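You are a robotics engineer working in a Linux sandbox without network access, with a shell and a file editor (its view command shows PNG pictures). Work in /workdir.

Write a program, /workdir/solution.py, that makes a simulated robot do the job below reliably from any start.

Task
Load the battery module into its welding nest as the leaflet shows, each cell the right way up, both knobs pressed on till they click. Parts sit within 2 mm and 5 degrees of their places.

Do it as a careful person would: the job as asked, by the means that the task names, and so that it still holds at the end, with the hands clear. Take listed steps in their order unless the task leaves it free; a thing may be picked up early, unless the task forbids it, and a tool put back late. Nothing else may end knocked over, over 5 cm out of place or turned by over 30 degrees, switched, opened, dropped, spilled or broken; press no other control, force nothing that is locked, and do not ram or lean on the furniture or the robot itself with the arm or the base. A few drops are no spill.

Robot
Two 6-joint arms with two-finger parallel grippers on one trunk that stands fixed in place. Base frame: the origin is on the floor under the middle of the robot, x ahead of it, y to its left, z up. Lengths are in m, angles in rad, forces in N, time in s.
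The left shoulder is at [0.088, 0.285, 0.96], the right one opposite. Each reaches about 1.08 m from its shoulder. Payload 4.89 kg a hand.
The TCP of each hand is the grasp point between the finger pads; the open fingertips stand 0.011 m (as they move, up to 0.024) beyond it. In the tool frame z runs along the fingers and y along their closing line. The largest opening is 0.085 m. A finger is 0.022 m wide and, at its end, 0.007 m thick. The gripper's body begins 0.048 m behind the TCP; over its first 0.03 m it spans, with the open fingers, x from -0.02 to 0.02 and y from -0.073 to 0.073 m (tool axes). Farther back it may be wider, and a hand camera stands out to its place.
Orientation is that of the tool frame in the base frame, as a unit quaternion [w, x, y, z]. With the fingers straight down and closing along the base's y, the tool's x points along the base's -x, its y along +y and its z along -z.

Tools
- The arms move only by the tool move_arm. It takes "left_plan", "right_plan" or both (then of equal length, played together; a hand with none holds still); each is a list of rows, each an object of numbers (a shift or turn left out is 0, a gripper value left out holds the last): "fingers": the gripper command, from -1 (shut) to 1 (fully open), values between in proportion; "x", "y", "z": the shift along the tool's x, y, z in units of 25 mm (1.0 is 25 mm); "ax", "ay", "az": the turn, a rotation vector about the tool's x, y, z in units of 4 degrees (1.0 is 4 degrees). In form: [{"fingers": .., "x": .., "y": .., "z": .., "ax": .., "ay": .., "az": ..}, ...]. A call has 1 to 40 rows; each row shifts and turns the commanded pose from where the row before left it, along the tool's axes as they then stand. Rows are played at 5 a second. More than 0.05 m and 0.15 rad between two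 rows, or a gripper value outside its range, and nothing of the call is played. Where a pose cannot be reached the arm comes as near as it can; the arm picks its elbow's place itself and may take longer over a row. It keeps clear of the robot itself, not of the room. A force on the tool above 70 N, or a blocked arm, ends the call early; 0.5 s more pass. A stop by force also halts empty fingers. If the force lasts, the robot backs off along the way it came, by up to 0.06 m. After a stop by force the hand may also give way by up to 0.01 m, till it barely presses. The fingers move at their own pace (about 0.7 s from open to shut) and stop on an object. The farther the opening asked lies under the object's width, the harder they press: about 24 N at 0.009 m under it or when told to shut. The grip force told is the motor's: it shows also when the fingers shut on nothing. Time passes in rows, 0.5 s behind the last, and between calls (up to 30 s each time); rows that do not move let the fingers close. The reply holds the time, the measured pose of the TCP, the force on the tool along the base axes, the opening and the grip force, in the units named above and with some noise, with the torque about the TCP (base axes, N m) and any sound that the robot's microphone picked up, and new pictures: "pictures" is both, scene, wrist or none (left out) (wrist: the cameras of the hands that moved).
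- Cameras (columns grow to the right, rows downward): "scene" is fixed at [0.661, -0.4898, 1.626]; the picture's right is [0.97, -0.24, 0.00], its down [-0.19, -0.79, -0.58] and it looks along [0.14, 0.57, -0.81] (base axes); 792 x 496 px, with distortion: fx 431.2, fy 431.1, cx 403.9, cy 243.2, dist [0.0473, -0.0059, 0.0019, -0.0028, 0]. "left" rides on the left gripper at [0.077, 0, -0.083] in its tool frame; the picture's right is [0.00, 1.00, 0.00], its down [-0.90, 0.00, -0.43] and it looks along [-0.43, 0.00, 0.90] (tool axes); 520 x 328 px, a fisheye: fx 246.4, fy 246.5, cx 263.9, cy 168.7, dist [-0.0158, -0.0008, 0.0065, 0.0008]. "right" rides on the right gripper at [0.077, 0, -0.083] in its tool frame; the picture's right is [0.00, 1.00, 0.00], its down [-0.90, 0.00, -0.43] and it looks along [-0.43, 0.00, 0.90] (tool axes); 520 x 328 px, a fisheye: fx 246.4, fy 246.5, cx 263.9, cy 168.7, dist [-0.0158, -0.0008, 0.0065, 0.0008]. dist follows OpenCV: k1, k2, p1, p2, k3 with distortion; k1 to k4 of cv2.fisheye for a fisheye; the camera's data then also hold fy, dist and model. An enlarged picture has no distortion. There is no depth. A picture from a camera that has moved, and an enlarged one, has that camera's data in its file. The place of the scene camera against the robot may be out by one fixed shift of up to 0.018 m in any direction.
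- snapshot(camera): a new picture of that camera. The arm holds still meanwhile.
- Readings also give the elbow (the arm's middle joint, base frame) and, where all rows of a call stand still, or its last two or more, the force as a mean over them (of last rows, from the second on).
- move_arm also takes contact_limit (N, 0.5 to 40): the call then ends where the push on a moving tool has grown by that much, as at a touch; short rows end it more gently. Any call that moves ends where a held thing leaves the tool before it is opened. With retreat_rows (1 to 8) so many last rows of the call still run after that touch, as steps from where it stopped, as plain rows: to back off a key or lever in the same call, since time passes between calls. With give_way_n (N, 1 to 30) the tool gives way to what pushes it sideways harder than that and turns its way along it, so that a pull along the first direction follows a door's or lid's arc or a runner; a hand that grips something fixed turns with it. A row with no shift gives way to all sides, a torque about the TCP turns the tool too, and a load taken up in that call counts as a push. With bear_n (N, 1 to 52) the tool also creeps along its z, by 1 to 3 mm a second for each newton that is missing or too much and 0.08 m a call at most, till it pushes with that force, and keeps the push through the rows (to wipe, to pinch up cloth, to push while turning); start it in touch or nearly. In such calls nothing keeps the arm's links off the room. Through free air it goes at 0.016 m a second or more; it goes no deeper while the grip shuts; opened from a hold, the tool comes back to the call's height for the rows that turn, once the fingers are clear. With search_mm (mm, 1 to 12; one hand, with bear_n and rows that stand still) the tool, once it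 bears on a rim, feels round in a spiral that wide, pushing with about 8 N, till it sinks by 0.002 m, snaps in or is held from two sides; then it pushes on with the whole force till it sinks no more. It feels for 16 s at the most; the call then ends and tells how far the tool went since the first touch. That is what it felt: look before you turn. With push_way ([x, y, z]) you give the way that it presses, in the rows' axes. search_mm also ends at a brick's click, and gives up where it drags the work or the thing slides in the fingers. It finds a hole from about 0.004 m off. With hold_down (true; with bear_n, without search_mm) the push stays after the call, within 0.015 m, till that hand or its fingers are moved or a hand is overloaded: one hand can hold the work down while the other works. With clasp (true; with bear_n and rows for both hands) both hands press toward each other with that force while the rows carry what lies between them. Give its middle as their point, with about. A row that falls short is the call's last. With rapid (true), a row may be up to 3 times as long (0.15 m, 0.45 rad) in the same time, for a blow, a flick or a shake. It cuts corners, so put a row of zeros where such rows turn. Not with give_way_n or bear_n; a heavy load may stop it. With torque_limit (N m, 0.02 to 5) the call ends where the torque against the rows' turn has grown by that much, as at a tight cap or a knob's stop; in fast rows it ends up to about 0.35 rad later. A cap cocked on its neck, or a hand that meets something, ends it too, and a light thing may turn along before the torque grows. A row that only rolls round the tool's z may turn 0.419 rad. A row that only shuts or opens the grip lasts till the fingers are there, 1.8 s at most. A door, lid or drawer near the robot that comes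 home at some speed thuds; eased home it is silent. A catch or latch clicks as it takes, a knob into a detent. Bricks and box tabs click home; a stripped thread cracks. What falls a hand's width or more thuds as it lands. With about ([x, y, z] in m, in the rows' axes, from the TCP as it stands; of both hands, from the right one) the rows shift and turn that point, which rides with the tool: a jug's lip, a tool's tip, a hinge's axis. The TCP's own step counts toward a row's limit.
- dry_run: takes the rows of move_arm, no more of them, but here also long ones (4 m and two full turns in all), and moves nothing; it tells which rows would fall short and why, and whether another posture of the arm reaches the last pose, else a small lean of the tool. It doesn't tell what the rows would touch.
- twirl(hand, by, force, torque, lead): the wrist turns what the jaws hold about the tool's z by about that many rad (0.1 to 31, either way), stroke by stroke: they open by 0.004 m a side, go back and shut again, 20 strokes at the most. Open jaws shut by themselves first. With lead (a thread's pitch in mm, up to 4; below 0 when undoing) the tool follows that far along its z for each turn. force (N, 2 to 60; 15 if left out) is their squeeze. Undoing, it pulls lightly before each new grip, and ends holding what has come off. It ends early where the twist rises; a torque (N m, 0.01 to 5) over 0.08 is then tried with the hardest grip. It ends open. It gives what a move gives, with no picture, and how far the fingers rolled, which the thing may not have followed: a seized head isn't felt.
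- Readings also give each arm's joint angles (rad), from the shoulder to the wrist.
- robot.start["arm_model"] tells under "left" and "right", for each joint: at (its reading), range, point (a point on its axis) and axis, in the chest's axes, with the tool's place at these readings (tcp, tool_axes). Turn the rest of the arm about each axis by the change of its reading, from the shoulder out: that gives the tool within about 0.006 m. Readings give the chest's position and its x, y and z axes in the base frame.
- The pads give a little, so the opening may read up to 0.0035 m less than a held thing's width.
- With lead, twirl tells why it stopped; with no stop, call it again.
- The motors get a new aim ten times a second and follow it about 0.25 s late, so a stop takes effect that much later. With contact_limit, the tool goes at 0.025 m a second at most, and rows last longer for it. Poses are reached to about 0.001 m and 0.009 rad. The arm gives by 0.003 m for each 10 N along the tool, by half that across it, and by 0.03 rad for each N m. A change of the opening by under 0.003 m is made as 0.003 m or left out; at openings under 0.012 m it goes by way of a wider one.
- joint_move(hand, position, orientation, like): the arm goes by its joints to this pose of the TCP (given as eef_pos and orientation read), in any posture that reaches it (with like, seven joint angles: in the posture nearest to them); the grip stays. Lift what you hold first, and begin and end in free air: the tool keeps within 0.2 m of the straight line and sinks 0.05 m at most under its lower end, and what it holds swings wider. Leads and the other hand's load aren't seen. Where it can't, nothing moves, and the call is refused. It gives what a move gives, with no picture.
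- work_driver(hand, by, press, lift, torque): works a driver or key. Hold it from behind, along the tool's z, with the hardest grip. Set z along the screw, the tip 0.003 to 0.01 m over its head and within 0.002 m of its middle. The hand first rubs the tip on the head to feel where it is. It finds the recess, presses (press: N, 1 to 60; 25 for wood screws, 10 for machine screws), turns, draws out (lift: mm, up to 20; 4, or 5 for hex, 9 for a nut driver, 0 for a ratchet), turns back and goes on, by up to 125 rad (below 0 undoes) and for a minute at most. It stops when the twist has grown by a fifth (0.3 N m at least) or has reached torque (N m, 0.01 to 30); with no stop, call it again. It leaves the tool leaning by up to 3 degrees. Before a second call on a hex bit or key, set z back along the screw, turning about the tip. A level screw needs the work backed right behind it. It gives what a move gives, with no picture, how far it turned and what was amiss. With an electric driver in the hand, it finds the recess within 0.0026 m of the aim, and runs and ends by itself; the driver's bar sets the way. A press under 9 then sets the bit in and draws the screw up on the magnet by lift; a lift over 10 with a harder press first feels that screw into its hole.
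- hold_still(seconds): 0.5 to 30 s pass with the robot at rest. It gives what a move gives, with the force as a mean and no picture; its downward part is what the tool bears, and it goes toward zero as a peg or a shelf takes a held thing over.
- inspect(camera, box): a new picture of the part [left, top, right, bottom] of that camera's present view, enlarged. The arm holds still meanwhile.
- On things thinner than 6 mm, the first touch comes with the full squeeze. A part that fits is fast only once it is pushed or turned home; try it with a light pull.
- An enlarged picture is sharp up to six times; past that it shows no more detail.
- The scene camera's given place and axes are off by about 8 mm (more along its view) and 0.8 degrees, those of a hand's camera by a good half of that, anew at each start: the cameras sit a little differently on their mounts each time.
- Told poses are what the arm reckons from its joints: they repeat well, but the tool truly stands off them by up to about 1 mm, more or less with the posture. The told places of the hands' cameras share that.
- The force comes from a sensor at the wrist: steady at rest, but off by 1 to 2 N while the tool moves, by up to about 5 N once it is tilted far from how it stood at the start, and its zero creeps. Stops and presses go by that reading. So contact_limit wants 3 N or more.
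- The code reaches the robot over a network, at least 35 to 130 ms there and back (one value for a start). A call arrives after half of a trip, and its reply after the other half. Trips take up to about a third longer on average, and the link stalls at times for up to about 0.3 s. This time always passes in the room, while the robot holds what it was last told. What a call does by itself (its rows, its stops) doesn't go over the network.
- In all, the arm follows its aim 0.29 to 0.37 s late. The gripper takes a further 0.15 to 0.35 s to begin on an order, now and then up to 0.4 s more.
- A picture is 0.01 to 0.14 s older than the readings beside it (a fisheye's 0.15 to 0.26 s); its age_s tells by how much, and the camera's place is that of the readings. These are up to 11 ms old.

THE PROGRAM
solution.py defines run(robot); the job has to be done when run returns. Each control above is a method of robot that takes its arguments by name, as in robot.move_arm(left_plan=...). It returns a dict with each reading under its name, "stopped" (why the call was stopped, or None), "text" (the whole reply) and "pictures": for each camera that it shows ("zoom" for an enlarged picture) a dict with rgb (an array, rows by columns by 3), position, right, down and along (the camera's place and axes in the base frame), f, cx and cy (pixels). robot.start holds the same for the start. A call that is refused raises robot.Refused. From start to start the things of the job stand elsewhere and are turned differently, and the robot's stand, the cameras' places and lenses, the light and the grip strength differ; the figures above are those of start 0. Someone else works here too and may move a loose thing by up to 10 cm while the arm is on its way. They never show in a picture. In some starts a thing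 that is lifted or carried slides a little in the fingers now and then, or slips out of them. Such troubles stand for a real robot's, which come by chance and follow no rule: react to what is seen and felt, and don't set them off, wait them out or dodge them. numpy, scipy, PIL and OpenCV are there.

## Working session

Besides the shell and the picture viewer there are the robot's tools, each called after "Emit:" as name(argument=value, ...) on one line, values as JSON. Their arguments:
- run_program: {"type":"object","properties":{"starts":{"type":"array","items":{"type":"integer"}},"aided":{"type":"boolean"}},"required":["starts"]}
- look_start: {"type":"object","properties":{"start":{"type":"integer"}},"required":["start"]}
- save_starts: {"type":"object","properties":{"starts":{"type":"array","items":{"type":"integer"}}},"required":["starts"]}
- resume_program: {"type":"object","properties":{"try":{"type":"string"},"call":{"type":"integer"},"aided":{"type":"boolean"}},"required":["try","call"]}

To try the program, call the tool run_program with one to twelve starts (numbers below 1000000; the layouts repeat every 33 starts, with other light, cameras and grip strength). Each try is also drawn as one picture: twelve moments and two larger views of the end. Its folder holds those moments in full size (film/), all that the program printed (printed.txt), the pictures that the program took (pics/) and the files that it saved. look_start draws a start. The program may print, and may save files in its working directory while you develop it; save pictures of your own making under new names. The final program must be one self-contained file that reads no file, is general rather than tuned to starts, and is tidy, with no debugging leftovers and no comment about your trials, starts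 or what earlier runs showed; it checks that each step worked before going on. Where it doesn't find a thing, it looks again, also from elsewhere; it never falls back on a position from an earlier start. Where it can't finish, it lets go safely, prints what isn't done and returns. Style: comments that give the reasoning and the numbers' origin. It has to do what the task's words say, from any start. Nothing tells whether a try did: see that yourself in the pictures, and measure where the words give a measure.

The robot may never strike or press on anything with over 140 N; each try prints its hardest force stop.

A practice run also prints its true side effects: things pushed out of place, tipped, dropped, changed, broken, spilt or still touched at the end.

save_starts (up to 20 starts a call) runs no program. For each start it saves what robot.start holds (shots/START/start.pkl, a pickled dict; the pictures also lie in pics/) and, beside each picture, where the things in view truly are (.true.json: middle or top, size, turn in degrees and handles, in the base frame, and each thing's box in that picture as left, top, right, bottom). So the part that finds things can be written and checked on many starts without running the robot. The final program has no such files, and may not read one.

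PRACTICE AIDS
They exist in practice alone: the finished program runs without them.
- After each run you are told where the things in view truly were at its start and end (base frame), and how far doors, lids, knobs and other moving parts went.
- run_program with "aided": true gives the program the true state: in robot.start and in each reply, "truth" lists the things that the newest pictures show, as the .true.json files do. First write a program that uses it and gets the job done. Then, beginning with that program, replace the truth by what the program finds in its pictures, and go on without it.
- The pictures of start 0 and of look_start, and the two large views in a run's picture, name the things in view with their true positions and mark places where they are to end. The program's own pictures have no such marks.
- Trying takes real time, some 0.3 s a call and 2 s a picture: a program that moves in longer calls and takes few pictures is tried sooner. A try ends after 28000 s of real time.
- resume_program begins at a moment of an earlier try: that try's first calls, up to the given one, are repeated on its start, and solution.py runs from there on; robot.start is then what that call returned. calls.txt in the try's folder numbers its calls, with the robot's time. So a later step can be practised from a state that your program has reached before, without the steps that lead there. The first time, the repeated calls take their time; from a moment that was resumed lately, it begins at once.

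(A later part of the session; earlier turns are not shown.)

View /workdir/view/a.png

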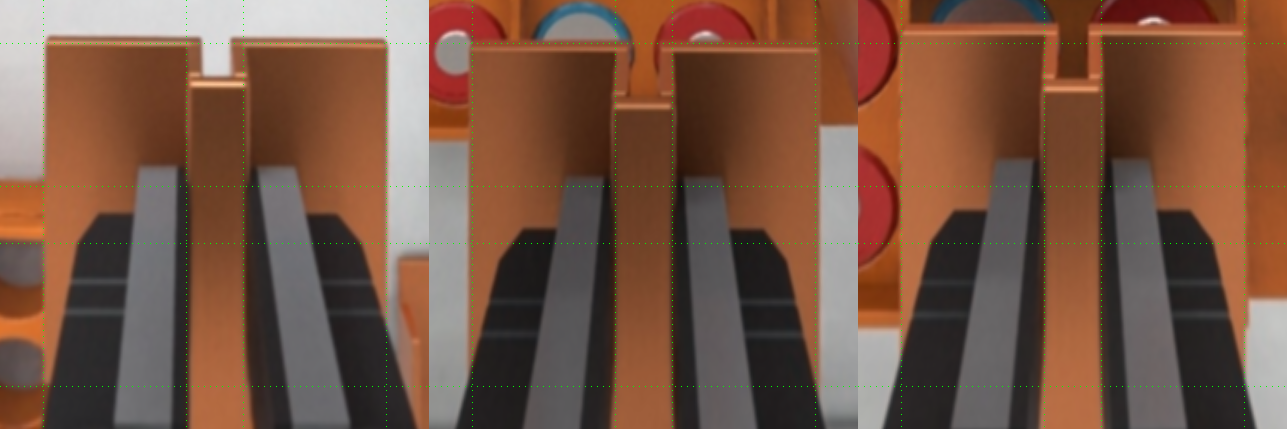

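```bash
cd /workdir && wc -l dev/*.py && cat dev/h_hands.py
```

```text
   154 dev/a_geom.py
   166 dev/b_shape.py
    55 dev/base0.py
    19 dev/build.py
   247 dev/c_parts.py
   207 dev/d_vision.py
   299 dev/e_finding.py
     2 dev/ed.py
    25 dev/ex1.py
    18 dev/ex2.py
    35 dev/ex3.py
    22 dev/ex4.py
    11 dev/ex5.py
    51 dev/ex_base.py
   116 dev/f_arm.py
    39 dev/fake.py
   273 dev/g_plan.py
   227 dev/h_hands.py
   314 dev/i_job.py
    37 dev/lab.py
    12 dev/mont.py
    80 dev/off.py
    13 dev/t1.py
    14 dev/t10.py
    11 dev/t11.py
    16 dev/t12.py
    26 dev/t13.py
    20 dev/t14.py
    18 dev/t15.py
    14 dev/t16.py
    20 dev/t2.py
    64 dev/t3.py
    33 dev/t4.py
    15 dev/t5.py
    36 dev/t6.py
    22 dev/t7.py
    20 dev/t8.py
    21 dev/t9.py
    11 dev/u1.py
     4 dev/u2.py
     5 dev/u3.py
     4 dev/u4.py
    12 dev/u5.py
    12 dev/u6.py
    10 dev/v.py
    23 dev/x1.py
   116 dev/z_dev.py
  2969 total


# ----------------------------------------------------------------------------------------------
# The single actions: looking round, picking up, putting down, handing over.
# ----------------------------------------------------------------------------------------------

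TOUCH = 4   # N; the wrist's reading is off by up to 2 N while it moves
# Where the hands look first: x, y (to the hand's own side) and the pitch. The views overlap by a third.
SURVEY = ((0.73, 0.44, 10), (1.0, 0.44, -12), (1.0, 0.147, -12), (0.73, 0.147, 10))


def heights(start, end, slow=()):
    """Steps of 5 mm down from start to end, but of 1 mm within 4 mm of the heights where a touch is likely."""
    steps = [start]
    while steps[-1] > end + 1e-6:
        near = any(-4 * MM < steps[-1] - h < 8 * MM for h in slow)
        steps.append(max(steps[-1] - (1 if near else 5) * MM, end))
    return steps[1:]


def seated(fit, T):
    """Whether a part shows at the pose T; one view from above tells its height to about 1.5 mm."""
    x, y, z = (fit.T - T)[:3, 3]
    return fit.score > 0.5 and np.hypot(x, y) < 2 * MM and abs(z) < 3 * MM and fit.T[:3, 2] @ T[:3, 2] > np.cos(3 * DEG)


class Hands:
    def __init__(self, robot):
        self.arms = [Arm(robot, "right"), Arm(robot, "left")]
        self.bench = Bench()

    def other(self, arm):
        return self.arms[arm is self.arms[0]]

    def body(self, arm):
        load = arm.load.shape.at(arm.T @ inv(arm.grip.G)) if arm.load else []
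        return body_solids(arm, arm.T, arm.joints, arm.width) + load

    def travel(self, arm, goal, opening=None, alone=True):
        other = self.other(arm)
        if alone and apart(other.T, other.home) > 0.01:
            self.travel(other, other.home, alone=False)
        poses = route(arm, goal, self.bench.solids() + self.body(other))
        if poses is None:
            raise Mishap(f"the {arm.name} arm finds no free way")
        arm.move(poses, opening)

    # Looking.

    def look_round(self, aside=0.0):
        pictures = []
        for arm in self.arms:
            for x, y, pitch in SURVEY:
                target = np.array([x - abs(aside) / 2, arm.side * y + aside, TABLE])
                self.travel(arm, viewpoint(target, 0.43, np.pi + 3 * aside, pitch * DEG), None if arm.load else WIDE_OPEN)
                pictures.append(arm.look(around(target, 0.2)))
                pictures[-1].screens += self.body(arm)[-2:] if arm.load else []
            if arm.white is None:
                arm.white = np.median([p.white for p in pictures[-len(SURVEY):]], axis=0)
        return pictures

    def survey(self):
        """Finds all things; while one is missing it looks again, from elsewhere."""
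        pictures = []
        for aside in (0, 0.09, -0.09):
            pictures += self.look_round(aside)
            self.bench.take_stock(pictures)
            if not any(self.bench.missing(pattern.shape) for pattern in PATTERNS):
                return

    def measure_fingers(self, arm):
        """A first measure of the camera's place, with the pale table behind the black pads."""
        pictures = []
        for x, y in ((0.76, 0.25), (0.72, 0.45)):
            self.travel(arm, shift(x, arm.side * y, 1.05) @ pointing_down(np.pi, -10 * DEG), WIDE_OPEN)
            pictures.append(arm.look_at_fingers())
        return arm.calibrate(pictures)

    def measure_nest(self, arm, pads):
        """Views of the level nest from three sides fix both its pose and the camera's aim. Returns the pictures."""
        bench, pictures = self.bench, []
        for distance, heading in ((0.26, 180 + 50 * arm.side), (0.32, 180), (0.26, 180 - 60 * arm.side)):
            headings = (heading - arm.side * np.arange(0, 90, 15)) * DEG
            for T in itertools.islice(viewpoints(arm, apply(bench.nest, 0.03 * EZ), distance, headings, (0, -10, -20), bench.solids()), 1):
                self.travel(arm, T)
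                pictures.append(arm.look(NEST.skin(bench.nest, 1)))
                pictures[-1].screens += bench.solids(*bench.of(NEST))
        level = flat(*bench.nest[:2, 3], TABLE + NEST_THICKNESS, yaw_of(bench.nest))
        fit = Fit(NEST, level, pictures, doubt(4, 1, 0.05, 2), 5.5 * MM)
        note_fit("nest", fit, level)   # DEV
        if fit.score < 0.4:
            raise Mishap("the nest doesn't show clearly")
        before = arm.mount   # DEV
        arm.mount, (_, arm.nest) = adjust_mount(arm.mount, CAMERA, [pads, (NEST, fit.T, doubt(4, 0.7, 0.05, 2), pictures)])
        note("mount", arm.name, step_text(offset(CAMERA, arm.mount)), "change", step_text(offset(before, arm.mount)), "nest", where(arm.nest))   # DEV
        note_fit("nest", Fit(NEST, arm.nest, pictures, doubt(.01, .01, .01, .01), 0.7 * MM), fit.T)   # DEV
        return pictures

    def sight_stack(self, arm, picture, screens=()):
        """Renews where this arm sees the nest; in another posture it is off by another millimetre."""
        bench = self.bench
        others = [s for t in bench.things if t.state != "held" and t.shape is not NEST
                  and not (t.state == "placed" and t.shape in LONG_PARTS) for s in t.solids]
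        fit = Fit(bench.stack(), bench.nest, [picture], doubt(1.5, 0.7, 0.05, 0.4), 2 * MM, others + list(screens), arm.nest)
        note_fit("stack", fit, bench.nest)   # DEV
        if fit.score > 0.4 and fit.count > 40:
            arm.nest = fit.T

    def sight(self, arm, thing):
        """A close look at a loose thing and its neighbours. Raises Mishap if it is no longer there."""
        picture = arm.look(np.vstack([thing.shape.skin(thing.T, 1), around(thing.shape.middle(thing.T), 0.05)]))
        near = [t for t in self.bench.loose if t is not thing and apart(t.T, thing.T) < 0.14]
        for t in [thing] + near:
            fit = search(t.shape, t.T, [picture], t.spread, 5.5 * MM, self.bench.solids(t), 12 if t is thing else 0)
            if t is thing: note_fit("sight", fit, t.T)   # DEV
            if fit.score > 0.55 and fit.merit > (0.3 if t is thing else 0.5):
                t.T = fit.T
            elif t is thing:
                raise Mishap(f"the {thing.shape.name} is no longer where it was")

    def sight_from_the_side(self, thing):
        """Settles which way round a thing lies, by a slanting view across it."""
        middle, solids = thing.shape.middle(thing.T), self.bench.solids(thing)
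        headings = yaw_of(thing.T) + np.array([0, 180, 30, -30, 150, 210]) * DEG
        for arm in sorted(self.arms, key=lambda a: -a.side * middle[1]):
            for T in viewpoints(arm, middle, 0.25, headings, (-25,), solids):
                if not any(solid.hides((T @ arm.mount)[:3, 3], middle[None])[0] for solid in solids):
                    self.travel(arm, T, WIDE_OPEN)
                    picture = arm.look(thing.shape.skin(thing.T, 1))
                    fit = search(thing.shape, thing.T, [picture], thing.spread, 5.5 * MM, solids)
                    note_fit("side", fit, thing.T)   # DEV
                    if fit.score < 0.45:
                        raise Mishap(f"the {thing.shape.name} is no longer where it was")
                    thing.T, thing.certainty = which_way(fit, [picture], solids)
                    note("certainty", thing.certainty)   # DEV
                    if thing.certainty > SURE:
                        return
        thing.certainty = SURE   # the last view has to do

    def sight_load(self, arm, screens=()):
        """Measures how the load sits in the fingers. The pads fix it along their closing line and leave it free about it."""
        shape, guess = arm.load.shape, arm.T @ inv(arm.grip.G)
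        picture = arm.look(np.vstack([shape.skin(guess, 1), around(shape.middle(guess), 0.055)]))
        fit = search(shape, guess, [picture], doubt(3, 0.5, 0.6, 5, arm.grip.G[:3, 1]), 4 * MM, screens, 20)
        note_fit("load", fit, guess)   # DEV
        if fit.score < 0.4:
            raise Mishap(f"the {shape.name} doesn't show in the fingers")
        arm.grip = arm.grip.slipped(inv(fit.T) @ arm.T)
        return picture

    def sight_place(self, arm, place, thing):
        """How a part shows in its place, from where the hand is and, if that leaves doubt, from elsewhere."""
        T, solids, fits = arm.nest @ place.T, self.bench.solids(thing), []
        top = T[:3, 3] * (1, 1, 0) + EZ * place.shape.skin(T, 1)[:, 2].max()
        others = viewpoints(arm, top, 0.24, np.array([180, 130, 230, 90, 270]) * DEG, (-10,), solids)
        for view in itertools.chain([None], itertools.islice(others, 2)):
            if view is not None:
                self.travel(arm, view, WIDE_OPEN)
            picture = arm.look(np.vstack([place.shape.skin(T, 1), around(top, 0.05)]))
            fits.append(search(place.shape, T, [picture], doubt(1, 5, 1.5, 1.5), 4 * MM, solids))
            note_fit("seated", fits[-1], T)   # DEV
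            if seated(fits[-1], T):
                return fits[-1]
        return max(fits, key=lambda fit: fit.merit)

    # Handling.

    def grasp(self, stance, thing):
        """From the hover over a thing: down, and shut."""
        arm, grip = stance.arm, stance.grip
        arm.feel(straight(arm.T, stance.tool(stance.height()), 5 * MM)
                 + [stance.tool(h) for h in heights(stance.height(), 0, [-3 * MM])], TOUCH)
        if stance.height() > 2.5 * MM:
            arm.move(straight(arm.T, stance.tool(stance.rise)))
            raise Mishap(f"the fingers met something on the way to the {thing.shape.name}")
        arm.fingers(0)
        # The pads give by up to 3.5 mm.
        if not -4.5 * MM < arm.width - grip.width < 1.5 * MM:
            arm.fingers(grip.opening)
            arm.move(straight(arm.T, stance.tool(stance.rise), 0.015))
            raise Mishap(f"the fingers didn't close on the {thing.shape.name}")
        arm.load, arm.grip, thing.state = thing, grip, "held"

    def lift(self, stance):
        stance.arm.move(straight(stance.arm.T, stance.tool(stance.rise), 0.012))

    def lower(self, stance, levels, unloaded):
        """Leads the load down its guide, level by level, giving way to the side where the guide pushes it.

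        The joints stick and slip by 0.7 mm, more than the holes' play, and a part that is left on a
        chamfer tips in the pads at 3 N. At rest the wrist reads to 0.3 N and 0.02 N m."""
        arm = stance.arm
        for level in levels:
            down = [pose(stance.up * (h - stance.height())) @ arm.T for h in heights(stance.height(), level, [0])]
            arm.feel(down, 10, rests=3)
            for _ in range(4 if level > stance.gap else 0):
                fx, fy, _, _, _, twist = arm.wrench - unloaded
                note("   lower %.1f" % (stance.height() / MM), np.round(arm.wrench - unloaded, 2))   # DEV
                if np.hypot(fx, fy) < 1.3 and abs(twist) < 0.07:
                    break
                # Two thirds of what the arm was measured to give: 0.3 mm a newton, 4.5 degrees a newton metre.
                T = spin(EZ, np.clip(3 * twist, -1, 1) * DEG) @ arm.T
                T[:3, 3] = arm.T[:3, 3] + np.clip([0.2 * fx, 0.2 * fy, 0], -1, 1) * MM
                arm.play([T], rests=3)
            if stance.height() > level + 3 * MM:
                return

    def let_go(self, stance, state):
        arm, thing = stance.arm, stance.arm.load
        arm.fingers(arm.grip.release)
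        thing.T, thing.state, arm.load = stance.T, state, None
        arm.move(straight(arm.T, pose(stance.up * (stance.rise - stance.height())) @ arm.T, 0.02))

    def hand_over(self, give, take):
        giver, taker, thing = give.arm, take.arm, give.arm.load
        self.travel(giver, give.tool())
        self.travel(taker, take.tool(take.rise), take.grip.opening + 6 * MM, alone=False)
        picture = taker.look(thing.shape.skin(take.T, 1))
        fit = search(thing.shape, take.T, [picture], doubt(3, 3, 3, 3), 5.5 * MM, self.body(giver)[:-len(thing.shape.solids)], 20)
        note_fit("offer", fit, take.T)   # DEV
        if fit.score < 0.45:
            raise Mishap(f"the {thing.shape.name} doesn't show in the {giver.name} hand")
        take.T = fit.T
        self.grasp(take, thing)
        giver.fingers(giver.grip.opening + 6 * MM)
        giver.load = None
        giver.move(straight(giver.T, give.tool(give.rise), 0.02))
```

```bash
cd /workdir && cat dev/i_job.py
```

```text
# ----------------------------------------------------------------------------------------------
# Choosing the way for each part.
# ----------------------------------------------------------------------------------------------

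AWKWARD = 7   # a way that costs more than this has the arm at its limits or hardly any room


class Planner:
    def __init__(self, arms, bench, places):
        self.arms, self.bench, self.places = arms, bench, places

    def next_place(self, shape):
        return next(place for place in self.places if place.shape is shape and not place.thing)

    def obstacles(self, place, *but):
        """What will be in the way when a place has its turn: the earlier parts will be in the nest by then."""
        turn = self.places.index(place)
        later = {p.shape for p in self.places[turn:]}
        gone = [t for t in self.bench.loose if t.shape not in later]
        coming = [solid for p in self.places[:turn] if not p.thing for solid in p.shape.at(self.bench.nest @ p.T)]
        return self.bench.solids(*gone, *but) + coming

    def pick(self, arm, grip, thing, solids, limit=np.inf):
        clear = OVER_POSTS if self.bench.on_nest(thing) else HOVER
        return stance(arm, thing.shape, grip, thing.T, solids, grip.opening, clear=clear, limit=limit)

    def picks(self, thing, solids):
        grips = GRIPS[thing.shape] + SPARE_GRIPS.get(thing.shape, [])
        return filter(None, (self.pick(arm, grip, thing, solids) for arm in self.arms for grip in grips))

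    def put(self, arm, grip, place, solids, limit=np.inf):
        return stance(arm, place.shape, grip, self.bench.nest @ place.T, solids, grip.release, place.gaps, OVER_POSTS, limit)

    def way(self, thing, place, solids, limit=np.inf):
        """How a thing gets to its place: (cost, stances), by one hand or, to turn it over, by both. Or None."""
        grips, ways = GRIPS[place.shape], []
        pick = lambda arm, grip, limit: self.pick(arm, grip, thing, solids, limit)
        put = lambda arm, grip, limit: self.put(arm, grip, place, solids, limit)
        for arm, other in (self.arms, self.arms[::-1]):
            if thing.T[2, 2] * place.T[2, 2] > -0.5:
                ways.append(cheapest(arm, grips, pick, put, limit=limit))
            else:
                first = cheapest(arm, grips, pick, limit=limit)
                second = first and cheapest(other, grips, put, limit=limit - first[0])
                ways.append(second and (first[0] + second[0], first[1] + second[1]))
            limit = min(limit, ways[-1][0]) if ways[-1] else limit
        return min(filter(None, ways), key=lambda way: way[0], default=None)

    def direct(self, things, place):
        """The best of these things to take straight to the place, with the stances; or None."""
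        # Cells that change hands are taken from the far left, which leaves the middle ones for either hand.
        bias = lambda t: 6 * (max(t.T[1, 3] for t in things) - t.T[1, 3]) if place.T[2, 2] < 0 else 0
        best, limit = None, np.inf
        for thing in sorted(things, key=bias):
            way = self.way(thing, place, self.obstacles(place, thing), limit - bias(thing))
            if way:
                best, limit = (thing, *way[1], place), way[0] + bias(thing)
        return best

    def spots(self, thing, rest, shunned=()):
        """Poses on the bare table with room round them, those before the nest first, and well apart."""
        bench, nest, taken = self.bench, self.bench.nest, []
        solids = bench.solids(thing) + [block((-125, 125), (-70, 70), (-15, 100)).at(nest), *shunned]
        upright = abs(rest[2, 2]) > 0.5
        yaws = (0,) if upright and thing.shape.turns is ANY_WAY else range(0, 360 // (len(thing.shape.turns) if upright else 1), 45)
        grid = itertools.product(np.arange(bench.front + 0.05, 0.98, 0.02), nest[1, 3] + np.arange(-0.48, 0.49, 0.02))
        for x, y in sorted(grid, key=lambda s: np.hypot(s[0] - 0.74, 0.5 * (s[1] - nest[1, 3]))):
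            if any(np.hypot(x - a, y - b) < 0.07 for a, b in taken) or distance(np.array([[x, y, TABLE]]), solids)[0] < 0.03:
                continue
            for yaw in yaws:
                T = flat(x, y, TABLE, yaw_of(nest) + yaw * DEG) @ rest
                points = thing.shape.skin(T, 0.02)
                if points[:, 0].min() > bench.front + 0.02 and room(points, np.full(len(points), 0.02), solids) > 0:
                    taken.append((x, y))
                    yield T

    def rests(self, place):
        """The ways in which a part can be set on the table, the most useful first."""
        shape = place.shape
        if shape is CELL:
            return [np.eye(4), upside_down(CELL)][::int(place.T[2, 2])] + [lying(CELL)]
        return [np.eye(4)] + [lying(KNOB)] * (shape is KNOB)

    def detour(self, thing, place, shunned=(), origin=None):
        """Stances that take a thing to a spot on the table from which it can go on to its place; or None."""
        shape, but = thing.shape, origin or thing
        solids = self.bench.solids(but)
        picks = sorted(self.picks(thing, solids), key=lambda pick: pick.cost + pick.grip.cost)
        for rest in self.rests(place):
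            handy = [pick for pick in picks if min((rest @ turned @ pick.grip.G)[2, 2] for turned in shape.turns) < -0.45]
            for T in itertools.islice(self.spots(but, rest, shunned), 30 * bool(handy)):
                puts = ((pick, stance(pick.arm, shape, pick.grip, T, solids, pick.grip.release, limit=2.5)) for pick in handy[:25])
                stances = next((pair for pair in puts if pair[1]), None)
                moved = Thing(shape, T, "loose")
                if stances and (self.way(moved, place, self.obstacles(place, but), AWKWARD)
                                or abs(rest[2, 2]) < 0.5 and not origin and self.detour(moved, place, origin=thing)):
                    return (thing, *stances, None)
        return None

    def moves(self, place):
        """What may be done next, the best first: (thing, pick, put, the place if it goes there), or None."""
        bench = self.bench
        things = bench.of(place.shape, "loose")
        # First what has fallen onto the nest, and what the growing stack would put out of reach.
        for thing in sorted(filter(bench.on_nest, bench.loose), key=lambda t: -t.T[2, 3]):
            yield self.detour(thing, self.next_place(thing.shape))
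        for thing in bench.loose:
            last = [p for p in self.places if p.shape is thing.shape and not p.thing][-1]
            if last is not place and not thing.safe:
                thing.safe = not bench.by_nest(thing) or bool(self.way(thing, last, self.obstacles(last, thing), AWKWARD))
                yield None if thing.safe else self.detour(thing, last)
        yield self.direct(things, place)
        for thing in things:
            yield self.detour(thing, place)
        for thing in things:   # its neighbours have to make room, if that helps
            if not any(self.picks(thing, bench.solids(*bench.loose))):
                continue
            shunned = [solid.grown(0.06) for solid in thing.solids]
            for other in sorted(bench.loose, key=lambda t: apart(t.T, thing.T))[1:]:
                if distance(other.shape.skin(other.T), shunned).min() < 0:
                    yield self.detour(other, self.next_place(other.shape), shunned)


# ----------------------------------------------------------------------------------------------
# The job.
# ----------------------------------------------------------------------------------------------

# Where a part stops on a rim, it is tried again this far aside (mm, in the nest's axes).
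NUDGES = [(0, 0), (0, 0), (1, 0), (-1, 0), (0, 1), (0, -1), (1.5, 1.5), (-1.5, -1.5), (1.5, -1.5), (-1.5, 1.5)]


class Job(Hands):
    places = ()

    @property
    def planner(self):
        return Planner(self.arms, self.bench, self.places)

    def prepare(self):
        pads = [self.measure_fingers(arm) for arm in self.arms]
        self.survey()
        if not self.bench.of(NEST):
            raise Impasse("the nest wasn't found")
        for arm, seen in zip(self.arms[::-1], pads[::-1]):
            pictures = self.measure_nest(arm, seen)
            self.bench.of(NEST)[0].T = arm.nest
        marks = [apply(arm.nest, np.array([(x + side, -39, 0) for side in (-8, 8)]) * MM) for x in COLUMNS]
        redness = [max(tints(p.colours(mark))["red"].min() for p in pictures) for mark in marks]
        note("marks", np.round(redness, 2))   # DEV
        self.places = places(np.array(redness) > 0.5)

    def fetch(self, thing, pick):
        """Takes up a thing. Returns False if the close look shows that another grip is needed."""
        arm = pick.arm
        note("fetch", thing.shape.name, where(thing.T), arm.name, grip_text(pick))   # DEV
        for _ in range(3):
            self.travel(arm, pick.tool(pick.rise), pick.grip.opening)
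            self.sight(arm, thing)
            pick = self.planner.pick(arm, pick.grip, thing, self.bench.solids(thing))
            if not pick:
                return False
            step = offset(arm.T, pick.tool(pick.rise))
            if np.linalg.norm(step[:3]) < 8 * MM and np.linalg.norm(step[3:]) < 8 * DEG:
                self.grasp(pick, thing)
                self.lift(pick)
                return True
        return False

    def set_down(self, put):
        arm = put.arm
        note("set down", where(put.T), arm.name, grip_text(put))   # DEV
        self.travel(arm, put.tool(put.rise))
        self.sight_load(arm)
        put.grip = arm.grip
        arm.feel([put.tool(h) for h in heights(put.rise, -0.01, [0])], TOUCH)
        thing = arm.load
        self.let_go(put, "loose")
        self.sight(arm, thing)

    def aim(self, arm, place):
        put = self.planner.put(arm, arm.grip, place, self.bench.solids())
        if not put:
            raise Mishap(f"the {place.shape.name} has slid too far in the fingers")
        put.T = arm.nest @ inv(self.bench.nest) @ put.T
        return put

    def line_up(self, arm, place):
        """The stance for the place, from how the load and the nest show right now."""
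        picture = self.sight_load(arm, self.bench.solids())
        if place.shape not in LONG_PARTS:   # a long part hides the nest, which is therefore sighted beforehand
            self.sight_stack(arm, picture, self.body(arm)[-len(place.shape.solids):])
        return self.aim(arm, place)

    def thread(self, put, place):
        """From just over its guide down to its seat. Returns whether the load got there, and level."""
        arm, unloaded = put.arm, put.arm.wrench
        if place.shape in LONG_PARTS:   # the posts' chamfers lie 2.5 to 4 mm under their tops
            self.lower(put, place.entry - np.array([2.5, 3.5, 4.5, 6.5]) * MM, unloaded)
            before = arm.grip.G
            self.sight_load(arm, self.bench.solids())
            put.grip = arm.grip
            if put.height() > place.entry - 4 * MM or np.linalg.norm(offset(before, arm.grip.G)[3:]) > 1.2 * DEG:
                return False
        else:
            self.lower(put, [place.entry - 2.5 * MM], unloaded)
        levels = np.arange(put.height() - 0.022, put.gap + 0.008, -0.022)
        self.lower(put, [*levels, put.gap or -3 * MM], unloaded)
        note("height %.1f gap %.1f" % (put.height() / MM, put.gap / MM), "off", step_text(offset(put.tool(put.height()), arm.T)))   # DEV
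        if place.shape is KNOB:
            arm.feel([put.tool(h) for h in np.arange(put.height(), -0.012, -0.7 * MM)], 35)
            note("knob height %.1f" % (put.height() / MM))   # DEV
        return put.height() < put.gap + 1.5 * MM

    def insert(self, arm, place):
        put = self.aim(arm, place)
        note("put", place.name, arm.name, grip_text(put))   # DEV
        self.travel(arm, put.tool(put.rise))
        put = self.line_up(arm, place)
        above = place.entry + 4 * MM
        for attempt, nudged in enumerate(NUDGES):
            if attempt:
                arm.feel([pose(put.up * (h - put.height())) @ arm.T for h in heights(above + 5 * MM, put.height())[-2::-1]], 20)
            if attempt or put.rise > above + 0.02:
                if arm.feel(straight(arm.T, put.tool(above + 5 * MM), 5 * MM), TOUCH) and not attempt:
                    raise Mishap(f"the {place.shape.name} met something over its place")
                put = self.line_up(arm, place)
            put.T = pose(arm.nest[:3, :2] @ nudged * MM) @ put.T
            arm.feel(straight(arm.T, put.tool(above), 3 * MM), TOUCH, rests=3)
            if self.thread(put, place):
                break
        else:
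            raise Mishap(f"the {place.shape.name} doesn't go in")
        thing = arm.load
        self.let_go(put, "loose")
        self.check(arm, place, thing)

    def check(self, arm, place, thing):
        fit = self.sight_place(arm, place, thing)
        if seated(fit, arm.nest @ place.T):
            thing.T, thing.state, place.thing = self.bench.nest @ place.T, "placed", thing
        elif fit.score > 0.5:
            thing.T = fit.T   # it is taken out again, like anything that lies on the nest
        else:
            raise Mishap(f"the {place.shape.name} doesn't show in its place")

    def step(self, place):
        """One move toward filling a place."""
        if not self.bench.of(place.shape, "loose"):
            raise Mishap(f"no {place.shape.name} was found")
        move = next(filter(None, self.planner.moves(place)), None)
        if not move:
            raise Impasse(f"no way was found to bring the {place.shape.name} to its place")
        thing, pick, put, place = move
        if thing.certainty < SURE:
            self.sight_from_the_side(thing)
            return
        if place and place.shape in LONG_PARTS:
            self.travel(put.arm, put.tool(put.rise), WIDE_OPEN)
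            self.sight_stack(put.arm, put.arm.look(NEST.skin(self.bench.nest, 1)))
        if pick.arm is not put.arm:
            exchange = meeting(pick.arm, put.arm, thing.shape, pick.grip, put.grip, self.bench.solids())
            if not exchange:
                raise Impasse("the hands find no place to meet")
        if self.fetch(thing, pick):
            if pick.arm is not put.arm:
                self.hand_over(*exchange)
            self.insert(put.arm, place) if place else self.set_down(put)

    def put_aside(self, arm):
        thing, grip, planner = arm.load, arm.grip, self.planner
        for rest in planner.rests(planner.next_place(thing.shape)):
            for T in itertools.islice(planner.spots(thing, rest), 30):
                put = stance(arm, thing.shape, grip, T, self.bench.solids(), grip.release, limit=3)
                if put:
                    return self.set_down(put)
        raise Impasse(f"there is no room to put the {thing.shape.name} down")

    def recover(self):
        for arm in self.arms:
            if arm.load:
                self.put_aside(arm)
        self.survey()

    def work(self):
        for place in self.places:
            for _ in range(12):
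                if place.thing:
                    break
                checkpoint(self)   # DEV
                try:
                    self.step(place)
                except Mishap as mishap:
                    print(f"{place.name}: {mishap}")
                    note("MISHAP", place.name, mishap)   # DEV
                    self.recover()
            else:
                raise Impasse("too many tries")


def run(robot):
    robot = watch(robot)   # DEV
    job = Job(robot)
    try:
        if not restore(job):   # DEV
            job.prepare()   # DEV
        job.work()
    except Impasse as impasse:
        print(impasse)
        note("IMPASSE", impasse)   # DEV
        return
    for arm in job.arms:
        job.travel(arm, arm.home, alone=False)
```

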